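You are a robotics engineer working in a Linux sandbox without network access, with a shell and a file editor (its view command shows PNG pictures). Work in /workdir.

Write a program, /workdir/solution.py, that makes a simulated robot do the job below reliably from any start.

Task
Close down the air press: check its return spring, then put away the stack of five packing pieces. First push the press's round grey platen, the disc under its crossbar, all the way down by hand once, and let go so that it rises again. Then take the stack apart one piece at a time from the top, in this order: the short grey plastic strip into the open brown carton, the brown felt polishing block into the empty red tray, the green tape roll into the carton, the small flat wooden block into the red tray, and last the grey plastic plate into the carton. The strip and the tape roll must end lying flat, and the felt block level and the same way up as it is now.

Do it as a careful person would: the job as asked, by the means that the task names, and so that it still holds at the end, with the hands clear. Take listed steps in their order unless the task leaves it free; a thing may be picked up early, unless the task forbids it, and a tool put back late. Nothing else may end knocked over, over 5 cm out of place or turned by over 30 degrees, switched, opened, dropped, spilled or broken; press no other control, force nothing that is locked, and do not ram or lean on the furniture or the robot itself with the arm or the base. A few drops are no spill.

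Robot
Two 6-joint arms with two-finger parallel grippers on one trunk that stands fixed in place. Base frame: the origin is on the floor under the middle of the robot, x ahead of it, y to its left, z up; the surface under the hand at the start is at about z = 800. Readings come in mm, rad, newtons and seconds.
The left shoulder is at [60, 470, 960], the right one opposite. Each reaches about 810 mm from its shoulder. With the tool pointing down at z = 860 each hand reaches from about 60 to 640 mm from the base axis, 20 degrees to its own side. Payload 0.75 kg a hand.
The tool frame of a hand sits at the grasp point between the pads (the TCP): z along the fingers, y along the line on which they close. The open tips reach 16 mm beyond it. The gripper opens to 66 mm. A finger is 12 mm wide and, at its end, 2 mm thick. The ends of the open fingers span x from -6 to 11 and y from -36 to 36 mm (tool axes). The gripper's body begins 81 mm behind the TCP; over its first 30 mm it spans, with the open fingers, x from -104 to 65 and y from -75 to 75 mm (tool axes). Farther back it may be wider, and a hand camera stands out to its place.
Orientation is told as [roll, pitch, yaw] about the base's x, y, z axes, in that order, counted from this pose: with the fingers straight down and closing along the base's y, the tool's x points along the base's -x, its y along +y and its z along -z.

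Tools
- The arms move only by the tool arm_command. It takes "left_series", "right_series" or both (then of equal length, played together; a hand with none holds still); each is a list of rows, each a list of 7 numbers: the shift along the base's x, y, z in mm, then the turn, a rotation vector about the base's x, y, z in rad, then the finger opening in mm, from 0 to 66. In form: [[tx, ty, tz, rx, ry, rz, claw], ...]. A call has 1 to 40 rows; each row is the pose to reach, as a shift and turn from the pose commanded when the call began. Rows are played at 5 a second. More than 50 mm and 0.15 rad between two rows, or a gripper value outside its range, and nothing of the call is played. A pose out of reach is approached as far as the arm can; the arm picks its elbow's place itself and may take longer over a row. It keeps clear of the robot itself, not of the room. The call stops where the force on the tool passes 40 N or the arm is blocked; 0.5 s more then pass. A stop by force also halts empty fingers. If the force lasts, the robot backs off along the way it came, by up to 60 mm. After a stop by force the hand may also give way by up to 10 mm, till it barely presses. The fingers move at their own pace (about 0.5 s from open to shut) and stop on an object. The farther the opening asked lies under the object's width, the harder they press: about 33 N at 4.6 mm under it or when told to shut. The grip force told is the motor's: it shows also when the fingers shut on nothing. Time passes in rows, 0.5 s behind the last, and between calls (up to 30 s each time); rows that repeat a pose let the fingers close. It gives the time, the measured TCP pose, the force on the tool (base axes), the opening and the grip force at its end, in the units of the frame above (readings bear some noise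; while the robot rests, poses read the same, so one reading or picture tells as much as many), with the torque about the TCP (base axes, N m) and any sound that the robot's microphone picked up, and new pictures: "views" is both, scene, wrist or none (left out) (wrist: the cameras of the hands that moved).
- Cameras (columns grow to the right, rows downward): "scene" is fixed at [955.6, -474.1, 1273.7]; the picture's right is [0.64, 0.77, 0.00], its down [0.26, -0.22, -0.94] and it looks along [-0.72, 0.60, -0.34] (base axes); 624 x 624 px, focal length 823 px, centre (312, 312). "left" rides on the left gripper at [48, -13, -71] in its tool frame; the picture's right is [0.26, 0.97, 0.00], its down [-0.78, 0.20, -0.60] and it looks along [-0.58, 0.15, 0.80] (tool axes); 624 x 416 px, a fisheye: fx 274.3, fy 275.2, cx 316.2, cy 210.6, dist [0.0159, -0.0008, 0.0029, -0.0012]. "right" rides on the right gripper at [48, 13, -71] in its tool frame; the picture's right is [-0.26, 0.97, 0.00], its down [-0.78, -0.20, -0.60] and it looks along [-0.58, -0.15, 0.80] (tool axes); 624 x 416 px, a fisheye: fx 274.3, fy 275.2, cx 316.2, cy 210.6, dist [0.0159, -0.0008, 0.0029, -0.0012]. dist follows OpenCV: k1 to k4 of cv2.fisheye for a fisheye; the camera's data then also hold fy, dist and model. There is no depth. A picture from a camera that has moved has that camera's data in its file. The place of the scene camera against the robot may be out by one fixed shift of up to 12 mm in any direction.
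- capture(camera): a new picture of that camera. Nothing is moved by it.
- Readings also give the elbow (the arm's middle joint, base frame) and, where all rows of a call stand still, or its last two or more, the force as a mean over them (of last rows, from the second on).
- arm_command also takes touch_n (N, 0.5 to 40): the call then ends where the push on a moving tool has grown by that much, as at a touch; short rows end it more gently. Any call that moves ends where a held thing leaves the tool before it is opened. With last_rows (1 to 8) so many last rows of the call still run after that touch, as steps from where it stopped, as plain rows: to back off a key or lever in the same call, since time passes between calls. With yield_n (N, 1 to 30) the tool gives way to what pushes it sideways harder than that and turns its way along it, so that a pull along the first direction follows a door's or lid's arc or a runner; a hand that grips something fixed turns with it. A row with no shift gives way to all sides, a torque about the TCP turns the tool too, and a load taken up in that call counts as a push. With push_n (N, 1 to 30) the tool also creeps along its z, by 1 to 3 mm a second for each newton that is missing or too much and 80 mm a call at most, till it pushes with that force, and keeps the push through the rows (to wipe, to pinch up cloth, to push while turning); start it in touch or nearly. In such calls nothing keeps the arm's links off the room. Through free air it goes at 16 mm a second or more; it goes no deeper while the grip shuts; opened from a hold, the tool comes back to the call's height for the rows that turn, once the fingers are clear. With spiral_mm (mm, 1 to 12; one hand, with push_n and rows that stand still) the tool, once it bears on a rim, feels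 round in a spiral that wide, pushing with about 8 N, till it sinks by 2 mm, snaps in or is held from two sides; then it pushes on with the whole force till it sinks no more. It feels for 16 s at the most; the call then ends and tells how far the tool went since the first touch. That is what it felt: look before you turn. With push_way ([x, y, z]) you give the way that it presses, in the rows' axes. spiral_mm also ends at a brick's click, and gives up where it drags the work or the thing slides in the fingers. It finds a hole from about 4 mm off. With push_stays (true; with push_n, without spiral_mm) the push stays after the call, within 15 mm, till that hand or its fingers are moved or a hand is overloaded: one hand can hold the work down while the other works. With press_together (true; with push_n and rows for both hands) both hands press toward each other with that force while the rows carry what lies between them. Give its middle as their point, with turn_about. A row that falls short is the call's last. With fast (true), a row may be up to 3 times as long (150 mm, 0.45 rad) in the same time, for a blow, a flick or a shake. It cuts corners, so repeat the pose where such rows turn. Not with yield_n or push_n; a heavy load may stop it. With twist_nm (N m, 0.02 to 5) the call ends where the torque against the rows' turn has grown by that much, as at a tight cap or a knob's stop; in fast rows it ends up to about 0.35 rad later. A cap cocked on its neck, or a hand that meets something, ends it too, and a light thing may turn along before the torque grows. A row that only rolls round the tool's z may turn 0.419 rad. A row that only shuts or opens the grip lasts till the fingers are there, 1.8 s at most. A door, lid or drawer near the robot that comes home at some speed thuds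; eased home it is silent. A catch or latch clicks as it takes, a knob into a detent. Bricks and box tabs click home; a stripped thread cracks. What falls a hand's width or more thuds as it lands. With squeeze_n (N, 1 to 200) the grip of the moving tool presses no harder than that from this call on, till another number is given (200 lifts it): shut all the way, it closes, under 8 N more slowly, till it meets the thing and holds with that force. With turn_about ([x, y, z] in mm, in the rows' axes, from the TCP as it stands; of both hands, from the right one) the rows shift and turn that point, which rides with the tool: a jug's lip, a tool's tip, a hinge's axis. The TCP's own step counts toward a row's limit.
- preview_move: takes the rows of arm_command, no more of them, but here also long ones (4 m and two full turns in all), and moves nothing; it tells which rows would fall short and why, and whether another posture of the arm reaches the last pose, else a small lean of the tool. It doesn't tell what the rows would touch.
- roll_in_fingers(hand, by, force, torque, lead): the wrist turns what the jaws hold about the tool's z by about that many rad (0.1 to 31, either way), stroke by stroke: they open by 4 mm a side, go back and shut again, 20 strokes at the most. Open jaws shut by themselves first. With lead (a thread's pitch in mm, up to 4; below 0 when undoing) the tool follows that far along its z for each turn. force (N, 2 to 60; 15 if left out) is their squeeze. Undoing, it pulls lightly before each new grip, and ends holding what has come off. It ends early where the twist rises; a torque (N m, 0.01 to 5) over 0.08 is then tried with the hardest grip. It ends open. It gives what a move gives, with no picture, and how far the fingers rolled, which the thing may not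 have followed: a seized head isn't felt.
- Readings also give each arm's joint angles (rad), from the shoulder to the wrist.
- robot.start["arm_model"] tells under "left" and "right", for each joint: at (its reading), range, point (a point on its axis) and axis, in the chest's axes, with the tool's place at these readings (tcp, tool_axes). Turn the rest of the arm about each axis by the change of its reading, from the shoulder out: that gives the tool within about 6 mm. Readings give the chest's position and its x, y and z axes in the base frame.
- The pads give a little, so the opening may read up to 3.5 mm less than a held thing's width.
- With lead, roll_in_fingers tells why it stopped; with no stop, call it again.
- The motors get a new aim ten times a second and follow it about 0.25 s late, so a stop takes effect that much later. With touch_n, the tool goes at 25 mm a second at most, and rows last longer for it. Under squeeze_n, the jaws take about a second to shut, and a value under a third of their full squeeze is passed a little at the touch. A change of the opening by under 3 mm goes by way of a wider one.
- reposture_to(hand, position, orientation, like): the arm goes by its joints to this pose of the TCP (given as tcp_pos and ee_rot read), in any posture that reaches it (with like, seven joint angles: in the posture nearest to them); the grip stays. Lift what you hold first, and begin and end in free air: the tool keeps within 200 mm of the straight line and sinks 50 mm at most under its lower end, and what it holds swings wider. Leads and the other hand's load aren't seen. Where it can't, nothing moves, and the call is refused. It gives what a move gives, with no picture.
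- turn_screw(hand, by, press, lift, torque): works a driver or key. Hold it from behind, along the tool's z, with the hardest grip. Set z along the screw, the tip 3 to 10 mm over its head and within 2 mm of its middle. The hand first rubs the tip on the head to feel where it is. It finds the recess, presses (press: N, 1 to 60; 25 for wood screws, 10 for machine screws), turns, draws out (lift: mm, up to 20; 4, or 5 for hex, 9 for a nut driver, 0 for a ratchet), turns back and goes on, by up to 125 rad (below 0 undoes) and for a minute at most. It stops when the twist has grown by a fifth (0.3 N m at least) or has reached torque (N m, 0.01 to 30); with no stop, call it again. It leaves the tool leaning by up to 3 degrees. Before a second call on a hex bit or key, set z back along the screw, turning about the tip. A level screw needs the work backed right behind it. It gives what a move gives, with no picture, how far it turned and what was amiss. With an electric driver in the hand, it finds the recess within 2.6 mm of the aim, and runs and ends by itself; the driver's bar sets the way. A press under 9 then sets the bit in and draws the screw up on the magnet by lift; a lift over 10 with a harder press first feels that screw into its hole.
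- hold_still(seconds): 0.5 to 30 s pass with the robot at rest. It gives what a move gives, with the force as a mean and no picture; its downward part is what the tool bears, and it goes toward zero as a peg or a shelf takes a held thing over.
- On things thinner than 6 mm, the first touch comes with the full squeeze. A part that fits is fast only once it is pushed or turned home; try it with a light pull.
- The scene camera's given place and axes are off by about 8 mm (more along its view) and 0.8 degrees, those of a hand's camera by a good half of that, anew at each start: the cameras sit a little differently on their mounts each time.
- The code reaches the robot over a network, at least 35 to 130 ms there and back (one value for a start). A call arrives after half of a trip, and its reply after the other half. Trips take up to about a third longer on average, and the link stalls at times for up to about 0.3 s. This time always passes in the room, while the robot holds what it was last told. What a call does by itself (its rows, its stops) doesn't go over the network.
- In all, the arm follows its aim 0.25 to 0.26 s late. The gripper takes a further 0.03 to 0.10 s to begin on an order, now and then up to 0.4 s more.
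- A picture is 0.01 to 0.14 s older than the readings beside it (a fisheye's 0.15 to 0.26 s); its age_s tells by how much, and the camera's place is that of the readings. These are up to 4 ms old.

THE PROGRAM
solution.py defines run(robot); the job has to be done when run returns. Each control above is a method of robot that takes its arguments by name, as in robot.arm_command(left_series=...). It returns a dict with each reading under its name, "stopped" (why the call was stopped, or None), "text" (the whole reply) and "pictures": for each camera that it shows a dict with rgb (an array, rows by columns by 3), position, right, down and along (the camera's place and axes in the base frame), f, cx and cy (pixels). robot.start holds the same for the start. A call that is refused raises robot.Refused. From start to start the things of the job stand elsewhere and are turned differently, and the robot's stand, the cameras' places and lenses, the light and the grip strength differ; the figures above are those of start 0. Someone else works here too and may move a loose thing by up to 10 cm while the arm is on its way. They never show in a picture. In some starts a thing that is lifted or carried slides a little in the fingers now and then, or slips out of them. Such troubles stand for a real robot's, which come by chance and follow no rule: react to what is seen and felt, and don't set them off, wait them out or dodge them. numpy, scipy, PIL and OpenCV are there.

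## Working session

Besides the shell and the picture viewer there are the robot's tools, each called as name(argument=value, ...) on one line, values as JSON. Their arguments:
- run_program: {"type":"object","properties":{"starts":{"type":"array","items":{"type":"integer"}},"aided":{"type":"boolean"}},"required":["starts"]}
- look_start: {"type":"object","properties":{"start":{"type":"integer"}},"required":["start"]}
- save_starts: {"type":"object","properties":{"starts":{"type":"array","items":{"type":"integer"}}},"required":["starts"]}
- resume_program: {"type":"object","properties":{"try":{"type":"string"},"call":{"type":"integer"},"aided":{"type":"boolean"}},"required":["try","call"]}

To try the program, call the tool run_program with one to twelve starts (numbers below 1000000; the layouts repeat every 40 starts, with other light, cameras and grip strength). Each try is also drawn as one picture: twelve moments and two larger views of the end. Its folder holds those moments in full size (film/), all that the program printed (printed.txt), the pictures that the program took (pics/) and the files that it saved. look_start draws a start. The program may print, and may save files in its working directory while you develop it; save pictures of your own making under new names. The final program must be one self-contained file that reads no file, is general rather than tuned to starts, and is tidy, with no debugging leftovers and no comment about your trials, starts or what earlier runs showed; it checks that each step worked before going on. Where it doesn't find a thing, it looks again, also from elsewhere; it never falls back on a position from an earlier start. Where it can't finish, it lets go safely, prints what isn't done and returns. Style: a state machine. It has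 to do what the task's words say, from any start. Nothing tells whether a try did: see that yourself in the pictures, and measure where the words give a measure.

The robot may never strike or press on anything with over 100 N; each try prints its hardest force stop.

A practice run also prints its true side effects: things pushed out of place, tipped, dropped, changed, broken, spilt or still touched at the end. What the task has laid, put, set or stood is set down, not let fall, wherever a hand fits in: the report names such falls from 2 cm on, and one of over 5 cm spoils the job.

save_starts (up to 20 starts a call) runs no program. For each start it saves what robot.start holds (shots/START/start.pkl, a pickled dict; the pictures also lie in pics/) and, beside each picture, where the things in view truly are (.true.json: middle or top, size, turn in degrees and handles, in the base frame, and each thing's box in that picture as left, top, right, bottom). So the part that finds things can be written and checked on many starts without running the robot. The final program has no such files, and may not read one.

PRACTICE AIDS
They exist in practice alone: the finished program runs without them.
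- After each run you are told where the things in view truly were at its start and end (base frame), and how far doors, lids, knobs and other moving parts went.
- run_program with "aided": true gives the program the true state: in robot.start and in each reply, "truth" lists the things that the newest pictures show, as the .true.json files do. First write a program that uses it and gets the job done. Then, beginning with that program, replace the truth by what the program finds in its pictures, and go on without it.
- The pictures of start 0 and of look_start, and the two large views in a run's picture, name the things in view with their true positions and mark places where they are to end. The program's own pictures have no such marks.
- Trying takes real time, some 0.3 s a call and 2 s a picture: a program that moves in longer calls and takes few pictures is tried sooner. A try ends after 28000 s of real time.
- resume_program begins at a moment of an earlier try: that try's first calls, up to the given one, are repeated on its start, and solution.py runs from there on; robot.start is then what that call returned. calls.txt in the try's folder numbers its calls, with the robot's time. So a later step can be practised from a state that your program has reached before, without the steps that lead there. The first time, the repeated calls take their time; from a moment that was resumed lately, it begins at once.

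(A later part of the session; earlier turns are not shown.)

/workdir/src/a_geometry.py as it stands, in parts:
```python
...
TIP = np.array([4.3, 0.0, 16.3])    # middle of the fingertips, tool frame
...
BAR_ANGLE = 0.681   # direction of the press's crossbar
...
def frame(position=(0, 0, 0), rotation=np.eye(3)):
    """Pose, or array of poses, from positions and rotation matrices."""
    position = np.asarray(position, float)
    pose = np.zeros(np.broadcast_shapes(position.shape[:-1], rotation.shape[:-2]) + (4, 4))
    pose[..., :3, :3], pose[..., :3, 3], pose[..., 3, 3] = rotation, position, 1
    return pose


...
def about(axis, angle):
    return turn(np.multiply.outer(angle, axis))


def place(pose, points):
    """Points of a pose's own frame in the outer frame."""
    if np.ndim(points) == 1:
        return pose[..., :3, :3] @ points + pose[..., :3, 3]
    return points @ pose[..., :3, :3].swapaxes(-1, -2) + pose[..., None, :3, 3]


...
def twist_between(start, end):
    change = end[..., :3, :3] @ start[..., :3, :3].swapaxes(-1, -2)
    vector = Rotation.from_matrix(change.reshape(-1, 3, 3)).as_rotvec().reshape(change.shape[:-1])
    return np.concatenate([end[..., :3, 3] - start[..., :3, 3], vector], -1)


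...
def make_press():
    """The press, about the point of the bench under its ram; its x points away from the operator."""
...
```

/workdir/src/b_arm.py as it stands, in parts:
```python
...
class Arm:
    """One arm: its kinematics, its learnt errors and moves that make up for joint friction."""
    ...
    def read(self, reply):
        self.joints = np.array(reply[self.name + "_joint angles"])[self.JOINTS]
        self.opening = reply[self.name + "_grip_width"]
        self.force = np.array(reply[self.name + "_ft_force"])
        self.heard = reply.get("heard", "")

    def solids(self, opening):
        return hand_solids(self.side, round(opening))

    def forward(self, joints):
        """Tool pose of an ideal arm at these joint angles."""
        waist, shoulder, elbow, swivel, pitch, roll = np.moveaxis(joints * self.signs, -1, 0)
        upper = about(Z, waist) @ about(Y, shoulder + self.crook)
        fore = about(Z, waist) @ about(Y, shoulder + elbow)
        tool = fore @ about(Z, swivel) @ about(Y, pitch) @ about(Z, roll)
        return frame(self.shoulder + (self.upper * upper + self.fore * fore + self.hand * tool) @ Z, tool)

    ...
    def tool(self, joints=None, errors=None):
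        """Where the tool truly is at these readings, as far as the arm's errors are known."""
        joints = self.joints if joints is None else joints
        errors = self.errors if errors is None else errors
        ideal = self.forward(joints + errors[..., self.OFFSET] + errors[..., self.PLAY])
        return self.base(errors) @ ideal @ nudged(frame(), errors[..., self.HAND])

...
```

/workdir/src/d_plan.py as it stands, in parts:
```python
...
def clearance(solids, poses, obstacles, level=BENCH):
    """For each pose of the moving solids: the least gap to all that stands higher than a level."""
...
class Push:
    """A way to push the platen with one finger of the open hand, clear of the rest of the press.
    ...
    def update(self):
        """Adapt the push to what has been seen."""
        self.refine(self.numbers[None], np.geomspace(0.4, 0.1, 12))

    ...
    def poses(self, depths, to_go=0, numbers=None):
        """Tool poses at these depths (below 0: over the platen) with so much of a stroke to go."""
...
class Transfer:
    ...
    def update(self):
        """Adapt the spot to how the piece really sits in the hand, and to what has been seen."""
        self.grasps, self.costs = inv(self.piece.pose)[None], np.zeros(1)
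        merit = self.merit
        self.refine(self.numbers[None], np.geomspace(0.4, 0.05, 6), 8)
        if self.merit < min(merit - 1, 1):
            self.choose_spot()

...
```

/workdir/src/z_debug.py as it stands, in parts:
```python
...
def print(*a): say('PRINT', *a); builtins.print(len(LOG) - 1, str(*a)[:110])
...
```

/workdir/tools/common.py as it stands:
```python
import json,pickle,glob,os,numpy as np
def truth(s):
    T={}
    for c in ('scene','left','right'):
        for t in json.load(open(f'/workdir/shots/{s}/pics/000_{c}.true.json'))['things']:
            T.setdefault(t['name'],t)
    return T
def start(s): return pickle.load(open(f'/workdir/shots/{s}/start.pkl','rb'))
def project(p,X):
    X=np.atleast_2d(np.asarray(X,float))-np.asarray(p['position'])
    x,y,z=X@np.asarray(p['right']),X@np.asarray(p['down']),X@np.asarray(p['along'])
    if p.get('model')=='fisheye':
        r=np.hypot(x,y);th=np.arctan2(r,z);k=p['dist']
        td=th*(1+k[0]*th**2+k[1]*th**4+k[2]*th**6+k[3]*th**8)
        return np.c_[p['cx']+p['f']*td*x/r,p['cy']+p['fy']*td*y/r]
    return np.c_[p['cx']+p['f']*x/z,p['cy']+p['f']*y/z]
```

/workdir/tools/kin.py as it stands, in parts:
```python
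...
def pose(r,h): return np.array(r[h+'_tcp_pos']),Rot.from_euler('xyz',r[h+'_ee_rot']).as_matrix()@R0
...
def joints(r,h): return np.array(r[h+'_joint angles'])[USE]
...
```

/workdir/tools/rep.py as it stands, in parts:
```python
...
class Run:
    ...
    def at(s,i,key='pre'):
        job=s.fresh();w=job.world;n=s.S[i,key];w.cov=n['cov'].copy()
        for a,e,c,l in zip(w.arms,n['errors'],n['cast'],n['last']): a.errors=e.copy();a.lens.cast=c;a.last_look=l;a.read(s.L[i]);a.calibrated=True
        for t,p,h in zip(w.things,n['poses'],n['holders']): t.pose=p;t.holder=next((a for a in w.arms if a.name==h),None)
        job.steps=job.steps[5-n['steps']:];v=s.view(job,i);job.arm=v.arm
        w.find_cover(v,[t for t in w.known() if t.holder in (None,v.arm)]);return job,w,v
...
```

```bash
cd /workdir; cat > tools/t34.py <<'E'
exec(open('/workdir/tools/rep.py').read().split("if __name__")[0])
side=-1;OUT=[]
for run in sys.argv[1:]:
    R=Run(run);i0=[int(l.split()[0]) for l in open(f'runs/{run}/notes.txt') if ' push ' in l][0]
    job,w,v=R.at(max(i for i in R.pics if i<=i0),'post');a=v.arm;h=a.name;L=R.L;B=job.press.pose@frame(0*Z,about(Z,BAR_ANGLE))
    for i in range(i0+1,len(L)):
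        r=L[i]
        if r['stopped'] or r['call']!='arm_command': continue
        a.read(r);T=a.tool();p=place(inv(B)@T,TIP+side*Y*a.opening/2);d=151.5-p[2]
        if d<15 or norm(p[:2])>75 : continue
        P=a.forward(a.joints);Ps=a.forward(a.joints+1e-5*np.eye(6));J=twist_between(P,Ps)/1e-5
        tau=J@np.r_[a.force,1e3*np.array(r[h+'_ft_torque'])]
        jac=lambda pt:(place(Ps,pt)-place(P,pt))/1e-5
        pipe=place(inv(T)@job.press.pose,np.array([-111,16,133.]))
        A=np.c_[jac(TIP+5*X+side*Y*33)@B[:3,:3],jac(np.array([-10,-75,-85.]))@B[:3,1],jac(pipe)@Z]
        sig=np.array([200,2500,1600,130,160,25]);pr=np.array([8,8,15,30,30])
        x=np.linalg.lstsq(np.vstack([A/sig[:,None],np.diag(1/pr)]),np.r_[tau/sig,np.array([0,0,22,0,0])/pr],rcond=None)[0]
        M=inv(B)@T;C=a.solids(66)[4].corners;Q=place(M,C);k=Q[:,1].argmin()
        g=[float(clearance([a.solids(66)[4]],T[None],[types.SimpleNamespace(pose=job.press.pose,body=[job.press.body[j]])],862).min()) for j in (0,1,5)]
        OUT.append((run,i,d,x,M,pipe))
        if x[2]+x[4]>19: print(run[2:4]+run[9:],i,'d%.0f'%d,p[:2].round(),x.round().astype(int),np.array(g),C[k].astype(int),Q[k].round().astype(int),pipe.round().astype(int))
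pickle.dump(OUT,open('tmp/contacts.pkl','wb'))
E
python tools/t34.py 050_start108 050_start123 048_start92 050_start139 | sed 's/  */ /g'
```

```text
0_108 33 d31 [-12. 25.] [-15 14 69 -13 -44] [ 7. 11.2 27.7] [-24 -75 -81] [-92 7 194] [ 51 -16 -56]
0_108 38 d69 [-13. 25.] [-17 1 68 12 -39] [-3.5 -2.1 1.4] [-24 -75 -81] [-91 6 157] [ 24 -10 -78]
0_108 45 d30 [-12. 26.] [-26 15 69 -18 -48] [ 6.5 10.3 28.2] [-24 -75 -81] [-93 6 193] [ 51 -17 -55]
0_108 48 d42 [-10. 27.] [ -6 15 25 -14 -4] [28.5 17.3 -2.6] [-12 -72 -73] [-86 41 170] [ 17 -24 -72]
0_108 49 d68 [-12. 27.] [-24 3 74 2 -47] [-2.1 -0.9 1.1] [-24 -75 -81] [-91 7 157] [ 24 -11 -78]
0_108 58 d35 [-12. 24.] [-18 15 70 -15 -48] [ 4.1 8.3 25.6] [-24 -75 -81] [-92 5 191] [ 48 -14 -58]
0_108 59 d32 [-10. 30.] [-17 8 31 -11 -11] [30. 21.2 2.1] [ 5 -72 -73] [-96 48 161] [ 21 -26 -67]
0_108 61 d29 [-11. 28.] [ 7 11 25 -6 -6] [30. 20.5 2.2] [ 5 -72 -73] [-98 46 163] [ 21 -23 -67]
0_108 66 d69 [-18. 32.] [-7 0 29 2 0] [ 0.6 -0.7 0.6] [-24 -75 -81] [-95 10 157] [ 23 -12 -72]
0_108 73 d34 [-11. 27.] [-14 15 70 -14 -50] [ 4.4 9.7 24.9] [-24 -75 -81] [-89 4 192] [ 48 -12 -56]
0_108 81 d29 [-13. 24.] [-14 13 66 -14 -44] [ 6.7 12.4 28.2] [-24 -75 -81] [-94 5 195] [ 51 -14 -54]
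0_108 85 d73 [-18. 31.] [-19 27 78 -29 -51] [ 1.7 -0.2 -2.8] [-24 -75 -81] [-94 11 155] [ 19 -12 -75]
0_108 94 d32 [-15. 25.] [-25 9 57 -15 -36] [ 6.3 10.3 26.6] [-24 -75 -81] [-95 6 192] [ 50 -15 -54]
0_108 96 d67 [-14. 26.] [-12 10 61 5 -34] [-2.7 -1.3 2. ] [-24 -75 -81] [-91 7 160] [ 25 -10 -76]
0_108 103 d42 [-14. 25.] [ 8 3 50 -7 -24] [ 1.7 4.5 19.1] [-24 -75 -81] [-94 6 183] [ 42 -13 -61]
0_108 105 d32 [-11. 29.] [ -1 20 37 -14 -16] [30. 20. 2.1] [ 5 -72 -73] [-98 45 161] [ 20 -23 -67]
0_108 108 d67 [-16. 30.] [-34 30 74 -23 -52] [-0.8 -0.9 1.1] [-24 -75 -81] [-94 9 159] [ 24 -11 -72]
0_108 115 d33 [-14. 24.] [-17 13 64 -14 -43] [ 4.9 10.2 25.5] [-24 -75 -81] [-93 5 193] [ 48 -13 -55]
0_108 118 d36 [-12. 26.] [ 5 18 20 -14 3] [28.4 18.6 -0.7] [ 5 -72 -73] [-99 41 156] [ 16 -21 -69]
0_108 119 d72 [-17. 30.] [-36 36 93 -32 -64] [-0.4 -1.3 -2.9] [-24 -75 -81] [-93 9 155] [ 19 -10 -76]
0_108 128 d35 [-13. 25.] [-13 12 61 -14 -40] [ 4.5 7.8 24.4] [-24 -75 -81] [-94 6 189] [ 47 -16 -57]
0_108 136 d32 [-11. 25.] [ -1 10 64 -10 -37] [ 5.7 9.2 27. ] [-24 -75 -81] [-92 6 192] [ 50 -16 -57]
0_108 144 d38 [-10. 30.] [ -2 15 27 -13 -6] [30. 21.2 -0.9] [-12 -72 -73] [-91 46 168] [ 16 -28 -69]
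0_108 155 d34 [-10. 28.] [-24 17 78 -15 -57] [ 4.4 8.7 26.3] [-24 -75 -81] [-89 4 190] [ 49 -15 -56]
0_108 163 d34 [-14. 25.] [-14 5 53 -13 -33] [ 4.7 8.1 24.9] [-24 -75 -81] [-94 6 190] [ 48 -15 -56]
0_108 165 d69 [-13. 26.] [ -8 9 60 5 -33] [-2.9 -1.5 1.1] [-24 -75 -81] [-91 7 158] [ 24 -10 -78]
0_108 171 d32 [-12. 26.] [ 3 5 57 -7 -29] [ 5.7 8.2 26.6] [-24 -75 -81] [-94 6 190] [ 50 -17 -56]
0_108 173 d70 [-13. 26.] [-22 11 74 1 -51] [-2.4 -1.5 0.7] [-24 -75 -81] [-91 7 156] [ 24 -11 -78]
0_108 180 d36 [-14. 26.] [ 8 9 57 -8 -31] [ 3.9 8.7 23.2] [-24 -75 -81] [-95 6 188] [ 46 -15 -57]
0_108 184 d41 [-10. 29.] [ 3 15 24 -13 -4] [30. 17.6 -1.7] [-12 -72 -73] [-88 43 169] [ 16 -24 -70]
0_108 200 d30 [-12. 24.] [-25 15 64 -16 -43] [ 6.2 12.1 29.2] [-24 -75 -81] [-93 5 195] [ 52 -16 -55]
0_108 204 d33 [-10. 27.] [ -2 18 35 -17 -15] [29.3 17.3 1.6] [-12 -72 -73] [-89 42 177] [ 22 -22 -69]
0_108 205 d65 [-13. 26.] [-31 12 74 -8 -46] [-2.7 -0.7 3.6] [-24 -75 -81] [-91 7 162] [ 27 -11 -75]
0_108 206 d39 [-9. 23.] [ -3 17 26 -17 -7] [25.5 15.3 -2.7] [-12 -72 -73] [-88 38 170] [ 18 -21 -74]
0_108 208 d31 [-10. 23.] [ 12 9 29 -16 -8] [27.5 16.2 -0. ] [ 5 -72 -73] [-97 40 161] [ 21 -20 -71]
0_108 210 d31 [-9. 25.] [ 10 13 31 -16 -11] [27.6 15.7 2.7] [-12 -72 -73] [-88 40 179] [ 24 -20 -69]
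0_108 217 d25 [-11. 24.] [-13 8 64 -9 -36] [ 8.5 15.4 30. ] [-24 -75 -81] [-93 6 198] [ 56 -19 -53]
0_108 219 d64 [-16. 28.] [-23 27 74 -17 -45] [-2.1 -1.3 4.1] [-24 -75 -81] [-94 7 162] [ 27 -11 -71]
0_108 227 d37 [-11. 30.] [-13 11 31 -11 -11] [30. 20.5 0.5] [ 5 -72 -73] [-96 47 159] [ 17 -26 -68]
0_123 35 d26 [ 1. 29.] [ 3 8 26 -7 -7] [30. 28.1 7. ] [ 16 -75 -81] [-93 46 174] [ 30 -20 -73]
0_123 37 d41 [ 2. 24.] [ 2 8 19 -7 0] [27.5 23.3 0.4] [ 16 -75 -81] [-89 39 164] [ 23 -21 -81]
0_123 39 d36 [ 2. 26.] [15 3 27 -8 -6] [29.5 24.8 2.4] [ 16 -75 -81] [-90 40 167] [ 25 -20 -78]
0_123 41 d43 [ 1. 30.] [ 7 11 20 -7 1] [30. 23.4 -1.1] [ 16 -75 -81] [-91 44 162] [ 22 -25 -78]
0_123 43 d38 [ 2. 31.] [ 8 8 26 -5 -4] [30. 26.8 2.4] [ 16 -75 -81] [-89 43 167] [ 25 -23 -77]
0_123 45 d42 [ 0. 29.] [ 5 11 21 -8 0] [30. 23. -1.2] [ 16 -75 -81] [-91 42 163] [ 22 -23 -78]
0_123 47 d41 [ 0. 29.] [ 3 5 18 -6 3] [30. 24. -0.3] [ 16 -75 -81] [-91 43 164] [ 23 -23 -77]
0_123 49 d38 [ 1. 30.] [10 10 30 -7 -9] [30. 26.1 1.7] [ 16 -75 -81] [-90 44 166] [ 25 -23 -77]
0_123 51 d37 [ 1. 30.] [ 8 5 24 -6 -4] [30. 26.5 1.9] [ 16 -75 -81] [-91 44 167] [ 25 -23 -76]
0_123 53 d41 [ 2. 29.] [-2 1 13 -2 8] [30. 24.4 -0.1] [ 16 -75 -81] [-90 42 164] [ 23 -23 -78]
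0_123 55 d42 [ 2. 29.] [ 1 0 20 -2 1] [30. 24. -0.1] [ 16 -75 -81] [-89 42 163] [ 23 -24 -79]
0_123 57 d36 [ 1. 29.] [-4 -4 16 2 7] [30. 26.4 2.5] [ 16 -75 -81] [-91 43 168] [ 25 -22 -76]
0_123 59 d42 [-0. 29.] [-7 1 13 -1 8] [30. 23.5 -1.3] [ 16 -75 -81] [-92 43 163] [ 22 -24 -77]
0_123 69 d43 [ 0. 30.] [-2 10 23 -8 -2] [29.5 22.3 -1. ] [ 16 -75 -81] [-91 42 162] [ 22 -24 -78]
0_123 71 d38 [ 1. 30.] [10 11 31 -6 -9] [30. 26.3 1.9] [ 16 -75 -81] [-91 44 167] [ 25 -23 -76]
0_123 73 d35 [ 2. 31.] [-1 6 25 -5 -6] [30. 28.9 4.4] [ 16 -75 -81] [-90 46 169] [ 27 -23 -75]
0_123 77 d42 [ 1. 30.] [ 3 10 30 -7 -8] [30. 23.6 -0. ] [ 16 -75 -81] [-90 43 163] [ 23 -24 -78]
0_123 79 d40 [ 3. 30.] [10 7 24 -4 -4] [30. 25.6 1.5] [ 16 -75 -81] [-89 43 165] [ 24 -24 -78]
0_123 85 d22 [ 3. 30.] [18 9 25 -6 -6] [30. 30. 10.3] [ 16 -75 -81] [-91 47 177] [ 33 -20 -74]
0_123 87 d41 [ 2. 31.] [ 4 8 22 -7 -1] [30. 23.8 -0.3] [ 16 -75 -81] [-90 43 163] [ 23 -25 -78]
0_123 95 d37 [ 1. 31.] [-10 5 27 -4 -7] [30. 28.2 1.2] [ 16 -75 -81] [-91 47 165] [ 24 -26 -76]
0_123 97 d42 [ 2. 30.] [15 6 17 -7 4] [30. 23.9 -0.2] [ 16 -75 -81] [-90 43 163] [ 23 -24 -78]
0_123 99 d41 [ 2. 30.] [ 7 2 15 -4 6] [30. 24.1 -0. ] [ 16 -75 -81] [-89 43 163] [ 23 -25 -78]
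0_123 101 d42 [ 2. 28.] [ 5 5 19 -6 3] [30. 23.3 -0.6] [ 16 -75 -81] [-89 42 163] [ 22 -24 -79]
0_123 103 d39 [ 2. 30.] [10 9 30 -6 -8] [30. 26. 1.9] [ 16 -75 -81] [-89 43 166] [ 25 -23 -77]
0_123 111 d30 [ 4. 31.] [-6 7 26 -5 -6] [30. 30. 3.4] [ 16 -75 -81] [-84 52 179] [ 26 -21 -76]
0_123 113 d38 [ 4. 30.] [10 11 20 -7 2] [30. 30. -0.4] [ 16 -75 -81] [-83 45 174] [ 23 -19 -79]
0_123 115 d31 [ 3. 30.] [ 4 8 25 -6 -5] [30. 30. 1.1] [ 16 -75 -81] [-85 48 178] [ 24 -19 -77]
0_123 117 d32 [ 5. 31.] [15 7 24 -4 -5] [30. 30. 2.5] [ 16 -75 -81] [-82 49 178] [ 26 -19 -77]
0_123 119 d40 [ 5. 31.] [13 10 19 -7 2] [30. 30. -0.5] [ 16 -75 -81] [-81 46 173] [ 23 -21 -80]
0_123 123 d40 [ 4. 30.] [10 7 17 -5 6] [29.7 30. -0.6] [ 16 -75 -81] [-82 45 173] [ 23 -20 -80]
0_123 125 d40 [ 4. 30.] [ 6 6 25 -5 -5] [30. 30. -0.8] [ 16 -75 -81] [-82 45 173] [ 22 -21 -79]
0_123 133 d30 [-0. 30.] [-11 6 25 -2 -5] [30. 27.2 4.7] [ 16 -75 -81] [-93 46 171] [ 28 -22 -73]
0_123 135 d22 [ 2. 30.] [ 5 11 28 -6 -9] [30. 29.4 11.1] [ 16 -75 -81] [-92 47 177] [ 34 -20 -72]
0_123 138 d42 [ 0. 31.] [-2 8 21 -6 0] [30. 23.5 -0.6] [ 16 -75 -81] [-91 43 163] [ 22 -24 -77]
0_123 147 d24 [-2. 30.] [-5 9 29 -7 -9] [30. 26.4 8.2] [ 16 -75 -81] [-96 46 174] [ 31 -20 -70]
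0_123 149 d26 [ 1. 31.] [-8 3 24 -3 -3] [30. 28.6 6.9] [ 16 -75 -81] [-94 48 173] [ 30 -22 -72]
0_123 151 d41 [ 1. 29.] [ 8 10 20 -7 1] [30. 23.9 0.1] [ 16 -75 -81] [-90 42 164] [ 23 -23 -78]
0_123 160 d30 [-1. 30.] [-7 9 30 -5 -9] [30. 26.6 4.3] [ 16 -75 -81] [-94 46 170] [ 27 -22 -73]
0_123 164 d42 [ 3. 26.] [13 11 20 -9 1] [28.3 23.3 -0.4] [ 16 -75 -81] [-89 41 163] [ 23 -23 -81]
0_123 166 d40 [ 2. 29.] [ 3 4 26 -7 -5] [30. 24.1 1. ] [ 16 -75 -81] [-90 42 164] [ 24 -23 -78]
0_123 168 d36 [ 2. 28.] [15 9 31 -7 -9] [30. 27.1 2.8] [ 16 -75 -81] [-90 43 168] [ 26 -22 -78]
0_123 170 d40 [ 2. 30.] [ 9 9 26 -6 -6] [30. 23.9 0. ] [ 16 -75 -81] [-90 43 164] [ 23 -24 -78]
0_123 185 d34 [ 2. 32.] [ -4 11 32 -6 -10] [30. 30. 1.6] [ 16 -75 -81] [-84 49 177] [ 25 -20 -75]
0_123 187 d33 [ 3. 32.] [ 6 10 25 -5 -5] [30. 30. 2.] [ 16 -75 -81] [-84 50 178] [ 25 -20 -76]
0_123 191 d35 [ 4. 30.] [ 6 7 26 -5 -4] [30. 30. 1.4] [ 16 -75 -81] [-82 47 177] [ 24 -19 -78]
0_123 195 d38 [ 4. 30.] [ 5 7 18 -5 3] [30. 30. -0.6] [ 16 -75 -81] [-83 45 175] [ 22 -19 -78]
0_123 197 d34 [ 4. 30.] [13 7 25 -6 -5] [30. 30. 0.5] [ 16 -75 -81] [-82 48 177] [ 24 -19 -78]
0_123 199 d34 [ 4. 31.] [ 9 6 18 -5 5] [30. 30. -0.1] [ 16 -75 -81] [-83 49 176] [ 23 -21 -78]
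0_123 203 d33 [ 4. 31.] [ 9 7 24 -5 -4] [30. 30. 1.7] [ 16 -75 -81] [-83 49 178] [ 25 -19 -77]
0_123 205 d37 [ 4. 29.] [ 5 7 19 -7 3] [30. 30. -0.3] [ 16 -75 -81] [-82 46 175] [ 23 -20 -79]
0_123 207 d34 [ 4. 30.] [ 3 3 19 -2 1] [30. 30. 0.3] [ 16 -75 -81] [-83 49 177] [ 23 -20 -78]
0_123 209 d39 [ 4. 29.] [ 8 4 17 -5 6] [30. 30. -0.6] [ 16 -75 -81] [-82 45 173] [ 23 -20 -79]
0_123 211 d38 [ 4. 30.] [10 8 26 -7 -5] [30. 30. 0.6] [ 16 -75 -81] [-82 45 175] [ 24 -20 -79]
0_123 213 d36 [ 5. 31.] [ 5 5 22 -3 -1] [30. 30. 0.9] [ 16 -75 -81] [-82 48 175] [ 24 -21 -78]
0_123 215 d36 [ 3. 30.] [11 7 24 -4 -3] [30. 30. -0.4] [ 16 -75 -81] [-83 47 176] [ 23 -20 -78]
0_123 219 d40 [ 4. 30.] [-8 -7 10 6 11] [30. 30. -0.6] [ 16 -75 -81] [-82 45 173] [ 22 -21 -79]
0_123 221 d38 [ 4. 31.] [ 7 8 25 -4 -4] [30. 30. 0.1] [ 16 -75 -81] [-82 46 174] [ 23 -21 -78]
0_123 223 d34 [ 5. 30.] [15 7 25 -5 -5] [30. 30. 1.] [ 16 -75 -81] [-82 48 178] [ 24 -19 -78]
0_123 225 d34 [ 4. 30.] [ 7 7 24 -7 -5] [30. 30. 1.] [ 16 -75 -81] [-83 48 177] [ 24 -19 -77]
0_123 227 d33 [ 4. 31.] [ 0 4 20 -2 0] [30. 30. 0.4] [ 16 -75 -81] [-83 49 177] [ 23 -20 -78]
0_123 229 d39 [ 5. 30.] [18 9 28 -7 -8] [30. 30. -0.6] [ 16 -75 -81] [-81 46 174] [ 22 -20 -80]
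0_123 231 d33 [ 4. 30.] [ 7 6 23 -4 -3] [30. 30. 0.8] [ 16 -75 -81] [-83 48 176] [ 24 -20 -78]
0_123 233 d36 [ 5. 30.] [ 5 9 29 -6 -6] [30. 30. 1.8] [ 16 -75 -81] [-81 46 176] [ 25 -19 -78]
0_123 235 d39 [ 5. 31.] [13 10 23 -6 -2] [30. 30. -0.5] [ 16 -75 -81] [-81 47 173] [ 23 -22 -80]
0_123 237 d30 [ 4. 30.] [11 7 22 -3 -2] [30. 30. 2.4] [ 16 -75 -81] [-83 49 180] [ 25 -18 -77]
0_123 241 d39 [ 5. 31.] [ 8 9 20 -7 3] [30. 30. -0.7] [ 16 -75 -81] [-81 46 173] [ 22 -21 -79]
0_123 243 d38 [ 4. 31.] [ 4 8 26 -5 -5] [30. 30. 0.4] [ 16 -75 -81] [-82 46 175] [ 23 -20 -78]
0_123 245 d39 [ 3. 29.] [14 16 20 -7 2] [30. 30. -1.3] [ 16 -75 -81] [-83 45 174] [ 22 -20 -79]
0_123 247 d39 [ 4. 30.] [ 9 15 23 -8 0] [30. 30. -0.9] [ 16 -75 -81] [-82 45 174] [ 22 -20 -79]
0_123 249 d38 [ 4. 29.] [ 9 8 18 -6 2] [30. 30. -0.4] [ 16 -75 -81] [-82 45 175] [ 23 -19 -79]
0_123 251 d32 [ 4. 30.] [13 7 21 -4 -2] [30. 30. 1.4] [ 16 -75 -81] [-83 49 178] [ 25 -19 -77]
0_123 253 d39 [ 3. 30.] [ 0 6 20 -5 2] [30. 30. -0.2] [ 16 -75 -81] [-83 45 174] [ 23 -20 -78]
0_123 257 d34 [ 4. 31.] [12 7 26 -5 -4] [30. 30. 1.3] [ 16 -75 -81] [-82 49 176] [ 24 -21 -78]
8_92 32 d39 [-1. 29.] [ -6 10 32 -7 -10] [30. 30. -0.8] [ 16 -75 -81] [-90 47 168] [ 22 -24 -76]
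8_92 35 d40 [ 2. 31.] [ 1 8 27 -8 -7] [30. 28.5 0.5] [ 16 -75 -81] [-88 44 167] [ 24 -23 -77]
8_92 37 d32 [ 3. 31.] [ 2 8 28 -7 -7] [30. 30. 4.9] [ 16 -75 -81] [-88 47 173] [ 28 -22 -76]
8_92 40 d36 [ 3. 32.] [ 8 10 29 -8 -8] [30. 29.2 3.3] [ 16 -75 -81] [-87 44 171] [ 26 -22 -76]
8_92 46 d42 [ 2. 35.] [ 7 11 21 -8 1] [30. 30. -0.3] [ 16 -75 -81] [-87 48 166] [ 23 -27 -77]
8_92 52 d40 [ 2. 25.] [12 10 9 -9 13] [27.4 23.6 -0.5] [ 16 -75 -81] [-89 38 168] [ 23 -17 -80]
8_92 54 d39 [ 3. 26.] [ 9 8 12 -10 10] [28.9 25.1 -0.4] [ 16 -75 -81] [-88 39 168] [ 23 -19 -80]
8_92 59 d34 [ 2. 26.] [16 2 1 -3 18] [30. 27.2 -0.6] [ 16 -75 -81] [-90 43 170] [ 22 -20 -79]
8_92 62 d41 [ 2. 30.] [ 4 9 12 -8 10] [30. 26.8 -0.6] [ 16 -75 -81] [-88 42 167] [ 22 -22 -78]
8_92 66 d41 [ 1. 32.] [ 11 11 12 -10 8] [30. 28.8 -0.4] [ 16 -75 -81] [-89 45 167] [ 23 -24 -77]
8_92 68 d40 [ 2. 31.] [ 4 8 11 -8 11] [30. 29.1 -0.3] [ 16 -75 -81] [-88 45 167] [ 23 -23 -77]
8_92 69 d71 [-0. 57.] [ 0 -13 -38 20 72] [23.8 18.3 -0.4] [-24 -75 -81] [-53 33 175] [ 23 -25 -77]
8_92 77 d44 [-2. 31.] [-10 6 19 -3 3] [30. 23.4 -1.7] [ 5 -72 -73] [-82 45 163] [ 21 -27 -76]
8_92 79 d42 [ 1. 33.] [ 1 9 21 -8 0] [30. 23.3 -0.5] [ 5 -72 -73] [-80 45 163] [ 22 -27 -76]
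8_92 85 d43 [-2. 25.] [ -4 -5 -35 -1 59] [24.5 17.3 -0.3] [ 5 -72 -73] [-82 35 163] [ 22 -19 -79]
8_92 86 d71 [-5. 50.] [ 10 -24 -57 31 90] [18. 14.1 -1.2] [-24 -75 -81] [-57 27 174] [ 22 -21 -76]
8_92 94 d38 [-1. 29.] [-8 10 30 -8 -7] [30. 29.8 -1. ] [ 16 -75 -81] [-91 47 168] [ 22 -24 -76]
8_92 97 d31 [ 2. 29.] [ 8 4 23 -5 -3] [30. 29.1 2.8] [ 16 -75 -81] [-90 46 172] [ 26 -21 -76]
8_92 99 d42 [ 4. 26.] [ 4 9 20 -9 0] [30. 26.2 -0.2] [ 16 -75 -81] [-86 40 165] [ 23 -22 -82]
8_92 103 d32 [ 3. 27.] [ 9 7 26 -8 -6] [30. 28.4 2.8] [ 16 -75 -81] [-88 43 172] [ 26 -20 -78]
8_92 105 d33 [ 2. 27.] [11 7 26 -7 -5] [30. 27.7 1.6] [ 16 -75 -81] [-89 43 171] [ 25 -20 -77]
8_92 107 d24 [ 2. 27.] [ 8 6 25 -8 -6] [30. 28.9 7. ] [ 16 -75 -81] [-90 44 178] [ 30 -16 -75]
8_92 109 d41 [ 3. 23.] [ 5 9 21 -10 0] [28.7 25.9 -0.3] [ 16 -75 -81] [-87 39 166] [ 23 -20 -82]
8_92 111 d34 [ 3. 26.] [ 6 7 28 -8 -6] [29.1 27.2 2.9] [ 16 -75 -81] [-88 41 172] [ 26 -18 -79]
8_92 113 d35 [ 2. 26.] [11 6 26 -7 -6] [30. 26.7 0.5] [ 16 -75 -81] [-89 42 170] [ 24 -20 -79]
8_92 115 d36 [ 2. 27.] [ 8 7 28 -8 -7] [30. 26.9 1.9] [ 16 -75 -81] [-88 42 170] [ 25 -19 -78]
8_92 117 d37 [ 2. 28.] [ 7 7 26 -7 -6] [30. 27.1 0.2] [ 16 -75 -81] [-89 43 168] [ 23 -21 -78]
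8_92 120 d32 [ 2. 28.] [ 0 7 28 -7 -6] [30. 27.9 3.3] [ 16 -75 -81] [-89 44 172] [ 26 -20 -77]
8_92 122 d40 [ 2. 30.] [ 7 7 19 -8 2] [30. 27.6 -0. ] [ 16 -75 -81] [-89 43 167] [ 23 -22 -77]
8_92 124 d40 [ 1. 30.] [ 2 11 23 -9 -1] [30. 27.7 -0.5] [ 16 -75 -81] [-89 43 167] [ 23 -22 -77]
8_92 126 d32 [ 2. 29.] [ 4 9 28 -9 -8] [30. 30. 3.2] [ 16 -75 -81] [-89 46 172] [ 26 -22 -76]
8_92 128 d39 [ 2. 29.] [ 6 8 21 -8 0] [30. 27.8 -0.2] [ 16 -75 -81] [-88 43 168] [ 23 -22 -78]
8_92 131 d29 [ 2. 30.] [-3 1 20 -4 0] [30. 29.3 4.3] [ 16 -75 -81] [-90 46 173] [ 27 -21 -74]
8_92 133 d41 [ 3. 28.] [-2 5 17 -5 4] [30. 27.3 0.2] [ 16 -75 -81] [-88 42 166] [ 23 -22 -80]
8_92 135 d33 [ 3. 28.] [10 6 24 -7 -4] [30. 29.4 2.1] [ 16 -75 -81] [-88 45 171] [ 25 -21 -78]
8_92 137 d34 [ 3. 29.] [10 7 25 -8 -5] [30. 29.1 1.9] [ 16 -75 -81] [-89 45 170] [ 25 -22 -77]
8_92 140 d33 [ 3. 30.] [ 7 8 27 -8 -7] [30. 28.8 3.8] [ 16 -75 -81] [-88 44 171] [ 27 -21 -76]
8_92 142 d40 [ 2. 30.] [10 10 20 -8 2] [30. 28.4 -0.6] [ 16 -75 -81] [-88 44 167] [ 22 -23 -78]
8_92 151 d34 [-2. 30.] [-11 9 32 -7 -11] [30. 25.2 3.3] [ 5 -72 -73] [-83 45 169] [ 26 -25 -73]
8_92 153 d28 [-0. 30.] [ 5 12 32 -9 -12] [30. 27.2 6.5] [ 5 -72 -73] [-82 47 173] [ 29 -24 -73]
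8_92 155 d41 [ 1. 23.] [ 2 9 20 -9 0] [26.6 19.5 0.8] [ 5 -72 -73] [-79 38 164] [ 24 -22 -81]
8_92 157 d33 [ 0. 24.] [16 8 29 -8 -7] [29.4 22.9 2. ] [ 5 -72 -73] [-81 41 169] [ 25 -21 -78]
8_92 158 d62 [-2. 26.] [ -2 -5 70 9 -44] [1.9 6.1 3.9] [-24 -75 -81] [-58 11 182] [ 27 -2 -80]
8_92 159 d42 [-0. 22.] [-2 6 19 -8 1] [26.2 19.1 0.2] [ 5 -72 -73] [-80 38 164] [ 23 -21 -81]
8_92 161 d33 [ 1. 23.] [ 11 9 29 -10 -9] [27.8 22.2 3.4] [ 5 -72 -73] [-81 39 169] [ 26 -20 -79]
8_92 163 d34 [ 0. 23.] [ 6 6 27 -9 -7] [26.6 20.9 3.5] [ 5 -72 -73] [-81 38 169] [ 26 -19 -78]
8_92 165 d39 [-1. 23.] [ 11 10 20 -11 0] [26.5 18.8 -0.4] [ 5 -72 -73] [-81 38 165] [ 22 -20 -79]
8_92 167 d37 [-1. 24.] [ 7 9 32 -11 -10] [26.8 20.4 1.3] [ 5 -72 -73] [-81 38 167] [ 24 -20 -78]
8_92 169 d33 [-0. 24.] [-1 2 23 -5 -2] [27.4 21.9 4. ] [ 5 -72 -73] [-81 39 171] [ 27 -19 -77]
8_92 171 d39 [-0. 24.] [ 3 7 19 -9 2] [26.8 19. 0.5] [ 5 -72 -73] [-81 38 165] [ 23 -21 -79]
8_92 174 d33 [ 1. 24.] [-1 5 27 -8 -5] [26.9 21.1 4.3] [ 5 -72 -73] [-81 38 170] [ 27 -19 -78]
8_92 176 d43 [ 1. 25.] [ 3 8 21 -9 -1] [26.8 19.7 -0.8] [ 5 -72 -73] [-79 38 162] [ 22 -23 -81]
8_92 178 d36 [ 1. 24.] [ 16 10 31 -10 -10] [26.5 20.6 2. ] [ 5 -72 -73] [-80 38 168] [ 25 -20 -79]
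8_92 181 d33 [ 1. 26.] [ 7 0 22 -1 -1] [30. 23. 1.6] [ 5 -72 -73] [-81 43 168] [ 24 -23 -78]
8_92 183 d40 [ 0. 26.] [ 9 8 20 -9 1] [28.2 20.7 0.7] [ 5 -72 -73] [-80 40 165] [ 24 -22 -79]
8_92 185 d38 [ 1. 26.] [ 8 7 28 -8 -6] [28.6 20.7 1.5] [ 5 -72 -73] [-80 40 166] [ 24 -22 -78]
8_92 194 d37 [ 1. 29.] [-4 10 25 -8 -4] [30. 30. -0.4] [ 16 -75 -81] [-90 47 167] [ 23 -24 -77]
8_92 196 d40 [ 2. 29.] [ 7 7 19 -7 0] [30. 28.3 -0.6] [ 16 -75 -81] [-88 43 167] [ 22 -23 -79]
8_92 199 d39 [ 2. 31.] [ 4 10 29 -9 -9] [30. 28.5 1.1] [ 16 -75 -81] [-88 44 168] [ 24 -22 -77]
8_92 203 d42 [ 4. 28.] [11 11 19 -8 3] [30. 27.7 -0.1] [ 16 -75 -81] [-85 42 166] [ 23 -23 -81]
8_92 205 d36 [ 4. 28.] [17 9 29 -9 -8] [30. 28.9 1.4] [ 16 -75 -81] [-87 43 169] [ 24 -22 -79]
8_92 207 d33 [ 3. 29.] [ 6 4 24 -7 -3] [30. 28.5 4. ] [ 16 -75 -81] [-88 43 173] [ 27 -19 -77]
8_92 210 d33 [ 3. 30.] [ 3 6 27 -6 -5] [30. 29. 4.] [ 16 -75 -81] [-88 44 172] [ 27 -21 -76]
8_92 212 d39 [ 3. 30.] [ 9 7 28 -7 -6] [30. 28.2 1. ] [ 16 -75 -81] [-88 43 168] [ 24 -22 -78]
8_92 214 d28 [ 4. 30.] [13 8 27 -7 -6] [30. 30. 5.5] [ 16 -75 -81] [-88 47 174] [ 29 -21 -76]
8_92 222 d35 [ 1. 26.] [ 3 0 -3 -3 23] [30. 26.3 -1. ] [ 16 -75 -81] [-91 43 169] [ 22 -20 -78]
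8_92 223 d72 [-3. 55.] [ 5 -9 -23 17 55] [21.6 16.6 -0.9] [-24 -75 -81] [-54 31 174] [ 22 -24 -76]
8_92 231 d26 [-1. 28.] [ -5 11 30 -9 -11] [30. 25.6 6.9] [ 5 -72 -73] [-83 46 174] [ 30 -23 -73]
8_92 233 d41 [ 2. 23.] [ 9 9 17 -9 5] [26.1 18.8 -0.3] [ 5 -72 -73] [-78 38 164] [ 23 -22 -82]
8_92 235 d35 [-1. 23.] [ 9 7 28 -10 -8] [27.2 20.8 1.8] [ 5 -72 -73] [-82 39 168] [ 25 -20 -78]
8_92 237 d41 [-0. 25.] [ 7 13 23 -12 -2] [26.9 19.5 -0.8] [ 5 -72 -73] [-80 39 164] [ 22 -21 -79]
8_92 246 d43 [-0. 34.] [ 6 12 22 -7 -1] [30. 25. -1.2] [ 5 -72 -73] [-80 47 163] [ 22 -29 -75]
8_92 250 d44 [-1. 25.] [ 3 -2 -45 -2 70] [24.3 16.8 -0. ] [ 5 -72 -73] [-82 35 163] [ 23 -19 -79]
8_92 252 d41 [-1. 26.] [ -6 5 -18 -8 43] [26.8 19.2 0.3] [ 5 -72 -73] [-82 38 164] [ 23 -21 -78]
8_92 253 d70 [-2. 50.] [ 9 -14 -30 21 69] [18.1 15.4 -1.2] [-24 -75 -81] [-58 28 173] [ 22 -22 -77]
8_92 261 d36 [ 0. 28.] [-6 10 25 -8 -4] [30. 29.3 -0.2] [ 16 -75 -81] [-90 46 169] [ 23 -23 -77]
8_92 263 d38 [ 2. 30.] [ 7 7 27 -7 -6] [30. 28.2 0.8] [ 16 -75 -81] [-88 43 169] [ 24 -22 -77]
8_92 265 d34 [ 3. 30.] [13 12 32 -9 -9] [30. 30. 2.9] [ 16 -75 -81] [-88 45 171] [ 26 -22 -77]
8_92 268 d39 [ 3. 30.] [-3 -2 17 1 5] [30. 28.5 1.2] [ 16 -75 -81] [-88 43 168] [ 24 -22 -77]
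8_92 270 d42 [ 3. 27.] [ 2 8 21 -9 -1] [30. 27. 0.] [ 16 -75 -81] [-86 41 165] [ 23 -22 -81]
8_92 272 d34 [ 3. 28.] [11 6 26 -7 -5] [30. 28.3 2.4] [ 16 -75 -81] [-88 43 171] [ 25 -20 -78]
8_92 274 d40 [ 2. 29.] [-4 0 12 -2 10] [30. 27.9 -0.1] [ 16 -75 -81] [-88 43 167] [ 23 -22 -78]
8_92 277 d32 [ 3. 30.] [13 6 24 -8 -4] [30. 30. 2.5] [ 16 -75 -81] [-89 46 171] [ 25 -22 -77]
8_92 279 d40 [ 3. 24.] [ 4 7 20 -9 1] [28.6 25.7 0. ] [ 16 -75 -81] [-87 39 166] [ 23 -19 -82]
8_92 284 d36 [ 1. 25.] [ 0 8 30 -8 -7] [28.7 26. 1.2] [ 16 -75 -81] [-89 40 170] [ 24 -18 -78]
8_92 286 d38 [ 1. 26.] [ 8 10 22 -10 0] [29.4 25.3 -0.1] [ 16 -75 -81] [-89 40 169] [ 23 -19 -79]
0_139 47 d67 [-9. 28.] [ 5 -2 60 6 -37] [5.5 7.8 3.9] [-24 -75 -81] [-63 14 179] [ 27 -9 -77]
0_139 54 d39 [-6. 30.] [ -8 7 34 -6 -14] [30. 30. 4.9] [ 5 -72 -73] [-82 55 168] [ 28 -34 -71]
0_139 62 d39 [-4. 29.] [ -5 7 33 -6 -13] [30. 30. 3.4] [ 5 -72 -73] [-79 58 167] [ 26 -36 -73]
0_139 70 d36 [-5. 29.] [-10 7 30 -3 -10] [30. 30. 6.1] [ 5 -72 -73] [-82 57 168] [ 29 -35 -71]
0_139 89 d40 [-5. 30.] [-11 5 28 -3 -8] [30. 30. 5.5] [ 5 -72 -73] [-81 55 168] [ 28 -34 -71]
0_139 101 d30 [-5. 29.] [ -6 8 30 -4 -11] [30. 30. 8.3] [ 5 -72 -73] [-81 60 174] [ 31 -33 -69]
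0_139 113 d33 [-5. 29.] [-10 5 29 -3 -10] [30. 30. 8.4] [ 5 -72 -73] [-83 57 171] [ 31 -34 -69]
0_139 125 d32 [-5. 30.] [-3 5 28 -5 -8] [30. 30. 9.6] [ 5 -72 -73] [-83 55 172] [ 32 -33 -69]
0_139 161 d35 [-6. 29.] [ -4 9 36 -6 -15] [30. 30. 6.5] [ 5 -72 -73] [-83 57 169] [ 29 -35 -70]
0_139 174 d34 [-7. 30.] [ 6 11 31 -7 -12] [30. 30. 8.1] [ 5 -72 -73] [-84 55 172] [ 31 -31 -68]
0_139 194 d39 [-7. 28.] [ -4 8 33 -6 -14] [30. 30. 4.5] [ 5 -72 -73] [-83 55 166] [ 27 -34 -71]
0_139 195 d71 [-7. 27.] [ -3 -11 51 16 -29] [4. 6. 1.7] [-24 -75 -81] [-62 13 174] [ 25 -10 -82]
0_139 202 d36 [-4. 29.] [-8 6 28 -4 -9] [30. 30. 4.7] [ 5 -72 -73] [-80 59 169] [ 28 -35 -71]
0_139 203 d70 [-6. 27.] [ 16 -18 33 24 -11] [5.7 7.3 2.5] [-24 -75 -81] [-58 15 178] [ 26 -8 -81]
0_139 213 d32 [-6. 28.] [ -6 7 32 -5 -13] [30. 30. 8.7] [ 5 -72 -73] [-84 56 171] [ 31 -34 -69]
0_139 222 d32 [-4. 29.] [ -4 7 30 -4 -11] [30. 30. 9.] [ 5 -72 -73] [-82 57 171] [ 32 -35 -70]
0_139 233 d32 [-5. 29.] [ 16 7 29 -9 -10] [30. 30. 8.] [ 5 -72 -73] [-84 56 170] [ 31 -34 -70]
0_139 242 d34 [-5. 30.] [ -5 9 31 -6 -12] [30. 30. 4.6] [ 5 -72 -73] [-82 60 170] [ 27 -35 -70]
```

```bash
cd /workdir; cat > tools/t35.py <<'E'
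exec(open('/workdir/tools/rep.py').read().split("if __name__")[0])
for arg in sys.argv[1:]:
    run,side,ids=arg.split(':');side=int(side)
    R=Run(run);i0=[int(l.split()[0]) for l in open(f'runs/{run}/notes.txt') if ' push ' in l][0]
    job,w,v=R.at(max(i for i in R.pics if i<=i0),'post');a=v.arm;h=a.name;L=R.L;B=job.press.pose@frame(0*Z,about(Z,BAR_ANGLE))
    for i in map(int,ids.split(',')):
        r=L[i];a.read(r);T=a.tool();p=place(inv(B)@T,TIP+side*Y*a.opening/2);d=151.5-p[2]
        P=a.forward(a.joints);Ps=a.forward(a.joints+1e-5*np.eye(6));J=twist_between(P,Ps)/1e-5
        tau=J@np.r_[a.force,1e3*np.array(r[h+'_ft_torque'])]
        jac=lambda pt:(place(Ps,pt)-place(P,pt))/1e-5
        print(run[4:],i,'d%.0f'%d,p[:2].round(),'F',a.force.round(),'M',np.array(r[h+'_ft_torque']),'tau',tau/1e3,'25N',jac(TIP+5*X+side*Y*33)@Z*.025,'q',a.joints[3:])
E
python tools/t35.py 050_start108:-1:33,38,66,96 046_start94:-1:31,33 046_start89:1:33,35 048_start83:-1:65,116 048_start92:-1:108,158 | sed 's/  */ /g'
```

```text
start108 33 d31 [-12. 25.] F [-2. -1. 28.] M [-1.6 -1.2 -0.2] tau [ 0.2 -20.7 -12.2 -3.9 -3.2 -1.4] 25N [ 0. -18.1 -10.8 -2.5 -2.9 -0.6] q [-0.5 0.8 0.9]
start108 38 d69 [-13. 25.] F [-12. 8. 31.] M [-2.9 -2. -2.5] tau [ 7.3 -22.4 -12.8 -3.8 -2.6 -1. ] 25N [ 0. -18.1 -10.7 -2.4 -2.8 -0.6] q [-0.5 0.8 0.9]
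start108 66 d69 [-18. 32.] F [-10. -6. 29.] M [-0.6 -0.6 -0.1] tau [ 0.8 -20.6 -11.1 -2.4 -1.9 -0.5] 25N [ 0. -17.9 -10.6 -2.3 -2.7 -0.5] q [-0.5 0.8 0.9]
start108 96 d67 [-14. 26.] F [-11. 11. 29.] M [-2.1 -1.4 -1.6] tau [ 9.3 -20.9 -12.2 -2.6 -3.2 -0.8] 25N [ 0. -18. -10.7 -2.4 -2.7 -0.6] q [-0.5 0.8 0.9]
start94 31 d-0 [-10. 25.] F [20. 20. 15.] M [-0.6 0. -0.1] tau [ 4.2 -10.5 -9.8 -2.9 -4.7 -0.5] 25N [ 0. -17.1 -10.1 -4.2 -0.6 -0.8] q [-1.1 0.8 0.9]
start94 33 d33 [-12. 27.] F [-1. 4. 21.] M [-0.6 -0.2 -0.4] tau [ 2.4 -14.7 -8.9 -3. -0.9 -0.3] 25N [ 0. -17. -9.9 -4.1 -0.5 -0.7] q [-1.1 0.8 0.9]
start89 33 d-3 [ 5. 26.] F [-13. -11. 16.] M [-0.4 -0.5 0.1] tau [ -1.2 -10.5 -3.6 -2.4 2.5 -0.3] 25N [ 0. -16.5 -9.6 -4.4 -0.3 -0.5] q [-1.1 1. -2.3]
start89 35 d42 [ 3. 26.] F [-6. -3. 26.] M [-0.2 -0.3 -0.1] tau [ 0.4 -16.6 -8.6 -3.4 0.5 -0.1] 25N [ 0. -16.5 -9.5 -4.2 -0.3 -0.4] q [-1. 1. -2.4]
start83 65 d66 [-1. 33.] F [ 2. 2. 29.] M [-0.6 -1.4 0.7] tau [ 1. -22. -13.7 -2.5 -5.1 -1.3] 25N [ 0. -18.3 -10.9 -1.9 -3.3 -0.6] q [-0.3 0.8 0.2]
start83 116 d70 [-3. 33.] F [-8. -7. 27.] M [-0.8 -1.3 0.6] tau [ 0.2 -19.7 -10.8 -2.6 -2.6 -1.3] 25N [ 0. -18.2 -10.8 -2. -3.2 -0.6] q [-0.3 0.8 0.3]
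start92 108 d66 [-1. 28.] F [-4. 0. 29.] M [-2.1 -2.6 -0.6] tau [ 1.4 -21.9 -13. -4.2 -3.9 -1.6] 25N [ 0. -18.2 -10.8 -2. -3.2 -0.6] q [-0.3 0.8 0.3]
start92 158 d62 [-2. 26.] F [ 4. 7. 33.] M [-2.5 -2.5 -0.9] tau [ 1.7 -25.1 -15.9 -4.8 -5.5 -1.6] 25N [ 0. -18.2 -10.8 -2.2 -3.1 -0.6] q [-0.4 0.8 0.4]
```

```bash
cd /workdir; cat > tmp/f5.py <<'E'
exec(open('/workdir/tools/dev.py').read())
Push.CHECKS=np.array([[-35, -15, 0, 19, 38, 38, 48, 56, 63, 70],[1, 1, 1, 0.5, 0, 1, 0.7, 0.45, 0.22, 0]])
r0=Push.rate
for LB in (0.25,0.3):
 Push.LEAST_BEND=LB
 for roll in (10,20,30,40,50,60):
    Push.rate=lambda s,n:r0(s,n)-30*abs(n[:,4]-np.radians(roll))
    a=Arm(types.SimpleNamespace(start=start(0)),'right');press=make_press();press.pose=frame((701,-93,800))
    p=Push(a,press,-1);p.update();p.update()
    P=p.poses(p.CHECKS[0],p.STROKE*p.CHECKS[1]);z=P[[2,-1],:3,2];w=[]
    for i,h in enumerate(a.solids(66)):
        for j,b in enumerate(press.body):
            c=clearance([h],P,[types.SimpleNamespace(pose=press.pose,body=[b])],862);w.append((round(float(c.min()),1),i,j,int(c.argmin())))
    print('%.1f'%p.merit,p.numbers[1:3].round(),np.degrees(p.numbers[3:]).round(),'tilt',np.degrees(np.arccos(-z[:,2])).round(),' '.join('%.1f:%d-%d@%d'%x for x in sorted(w)[:5]),clearance([a.solids(66)[4]],P,[types.SimpleNamespace(pose=press.pose,body=[press.body[5]])],862)[5:],flush=True)
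E
python tmp/f5.py| sed 's/  */ /g'
```

```text
-7.0 [ 4. 28.] [-25. 10. 27. 15.] tilt [70. 46.] -2.3:4-0@9 -2.2:4-5@6 -0.4:9-5@8 0.4:0-0@4 1.6:6-6@4 [-1.9 -2.2 -2.1 -1.8 -0.6]
-7.3 [ 5. 28.] [-26. 20. 12. 15.] tilt [70. 48.] -2.4:4-5@6 -2.3:4-0@9 -1.5:9-5@9 -0.9:6-6@2 0.2:6-5@5 [-1.7 -2.4 -2.4 -1.1 2. ]
-9.7 [ 1. 28.] [-26. 29. -2. 14.] tilt [68. 48.] -2.7:4-0@9 -2.7:4-5@7 -0.7:0-0@9 0.8:4-1@9 1.0:9-5@9 [-1.5 -2.7 -2.7 -1.2 3.5]
-11.5 [ 3. 28.] [-29. 40. -16. 15.] tilt [69. 51.] -3.6:4-5@7 -3.3:4-0@9 -1.8:9-5@9 -0.2:9-7@9 -0.1:9-6@9 [-1.7 -3.3 -3.6 -2. 3.2]
-10.6 [-8. 26.] [-24. 50. 5. 17.] tilt [70. 49.] -3.5:4-5@7 -3.4:4-1@9 -3.1:4-0@9 -0.9:0-0@4 0.7:2-0@4 [-2.3 -3.3 -3.5 0. 7.4]
-13.2 [-12. 24.] [-27. 59. -10. 15.] tilt [69. 49.] -4.0:4-1@9 -4.0:4-5@6 -3.6:4-7@9 -1.7:0-0@4 -0.9:4-0@9 [-1.8 -4. -3.9 -1.8 5.9]
-8.2 [-1. 28.] [-24. 10. 36. 17.] tilt [70. 45.] -2.8:4-5@6 -2.7:4-0@9 -0.2:0-0@4 1.1:4-6@8 3.5:9-5@8 [-2.7 -2.8 -2.7 -2.4 -2. ]
-8.2 [ 4. 28.] [-26. 20. 13. 17.] tilt [69. 48.] -2.7:4-5@7 -2.3:4-0@9 -1.3:9-5@9 -0.6:0-0@9 -0.2:6-6@2 [-1.8 -2.6 -2.7 -1.6 1. ]
-10.5 [-1. 28.] [-25. 28. 8. 17.] tilt [69. 48.] -3.2:4-0@9 -3.2:4-5@6 -1.2:4-1@9 -0.3:0-0@9 1.1:4-6@7 [-2.3 -3.2 -2.9 -1.3 2.8]
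-11.6 [-10. 25.] [-29. 40. 9. 18.] tilt [70. 48.] -4.0:4-5@7 -3.8:4-0@9 0.0:0-0@4 0.3:4-1@9 0.3:4-6@7 [-2.5 -3.7 -4. -3.3 1.5]
-10.7 [-8. 26.] [-25. 50. -6. 17.] tilt [68. 49.] -3.2:4-1@9 -3.2:4-5@7 -2.9:4-0@9 -1.1:0-0@4 1.0:2-0@4 [-1.2 -3.1 -3.2 -0.3 6.8]
-13.3 [-12. 24.] [-28. 58. -9. 17.] tilt [69. 50.] -3.8:4-5@7 -3.8:4-7@9 -3.7:4-1@9 -1.0:0-0@4 -0.8:4-6@9 [-1.7 -3.7 -3.8 -2.2 4.6]
```

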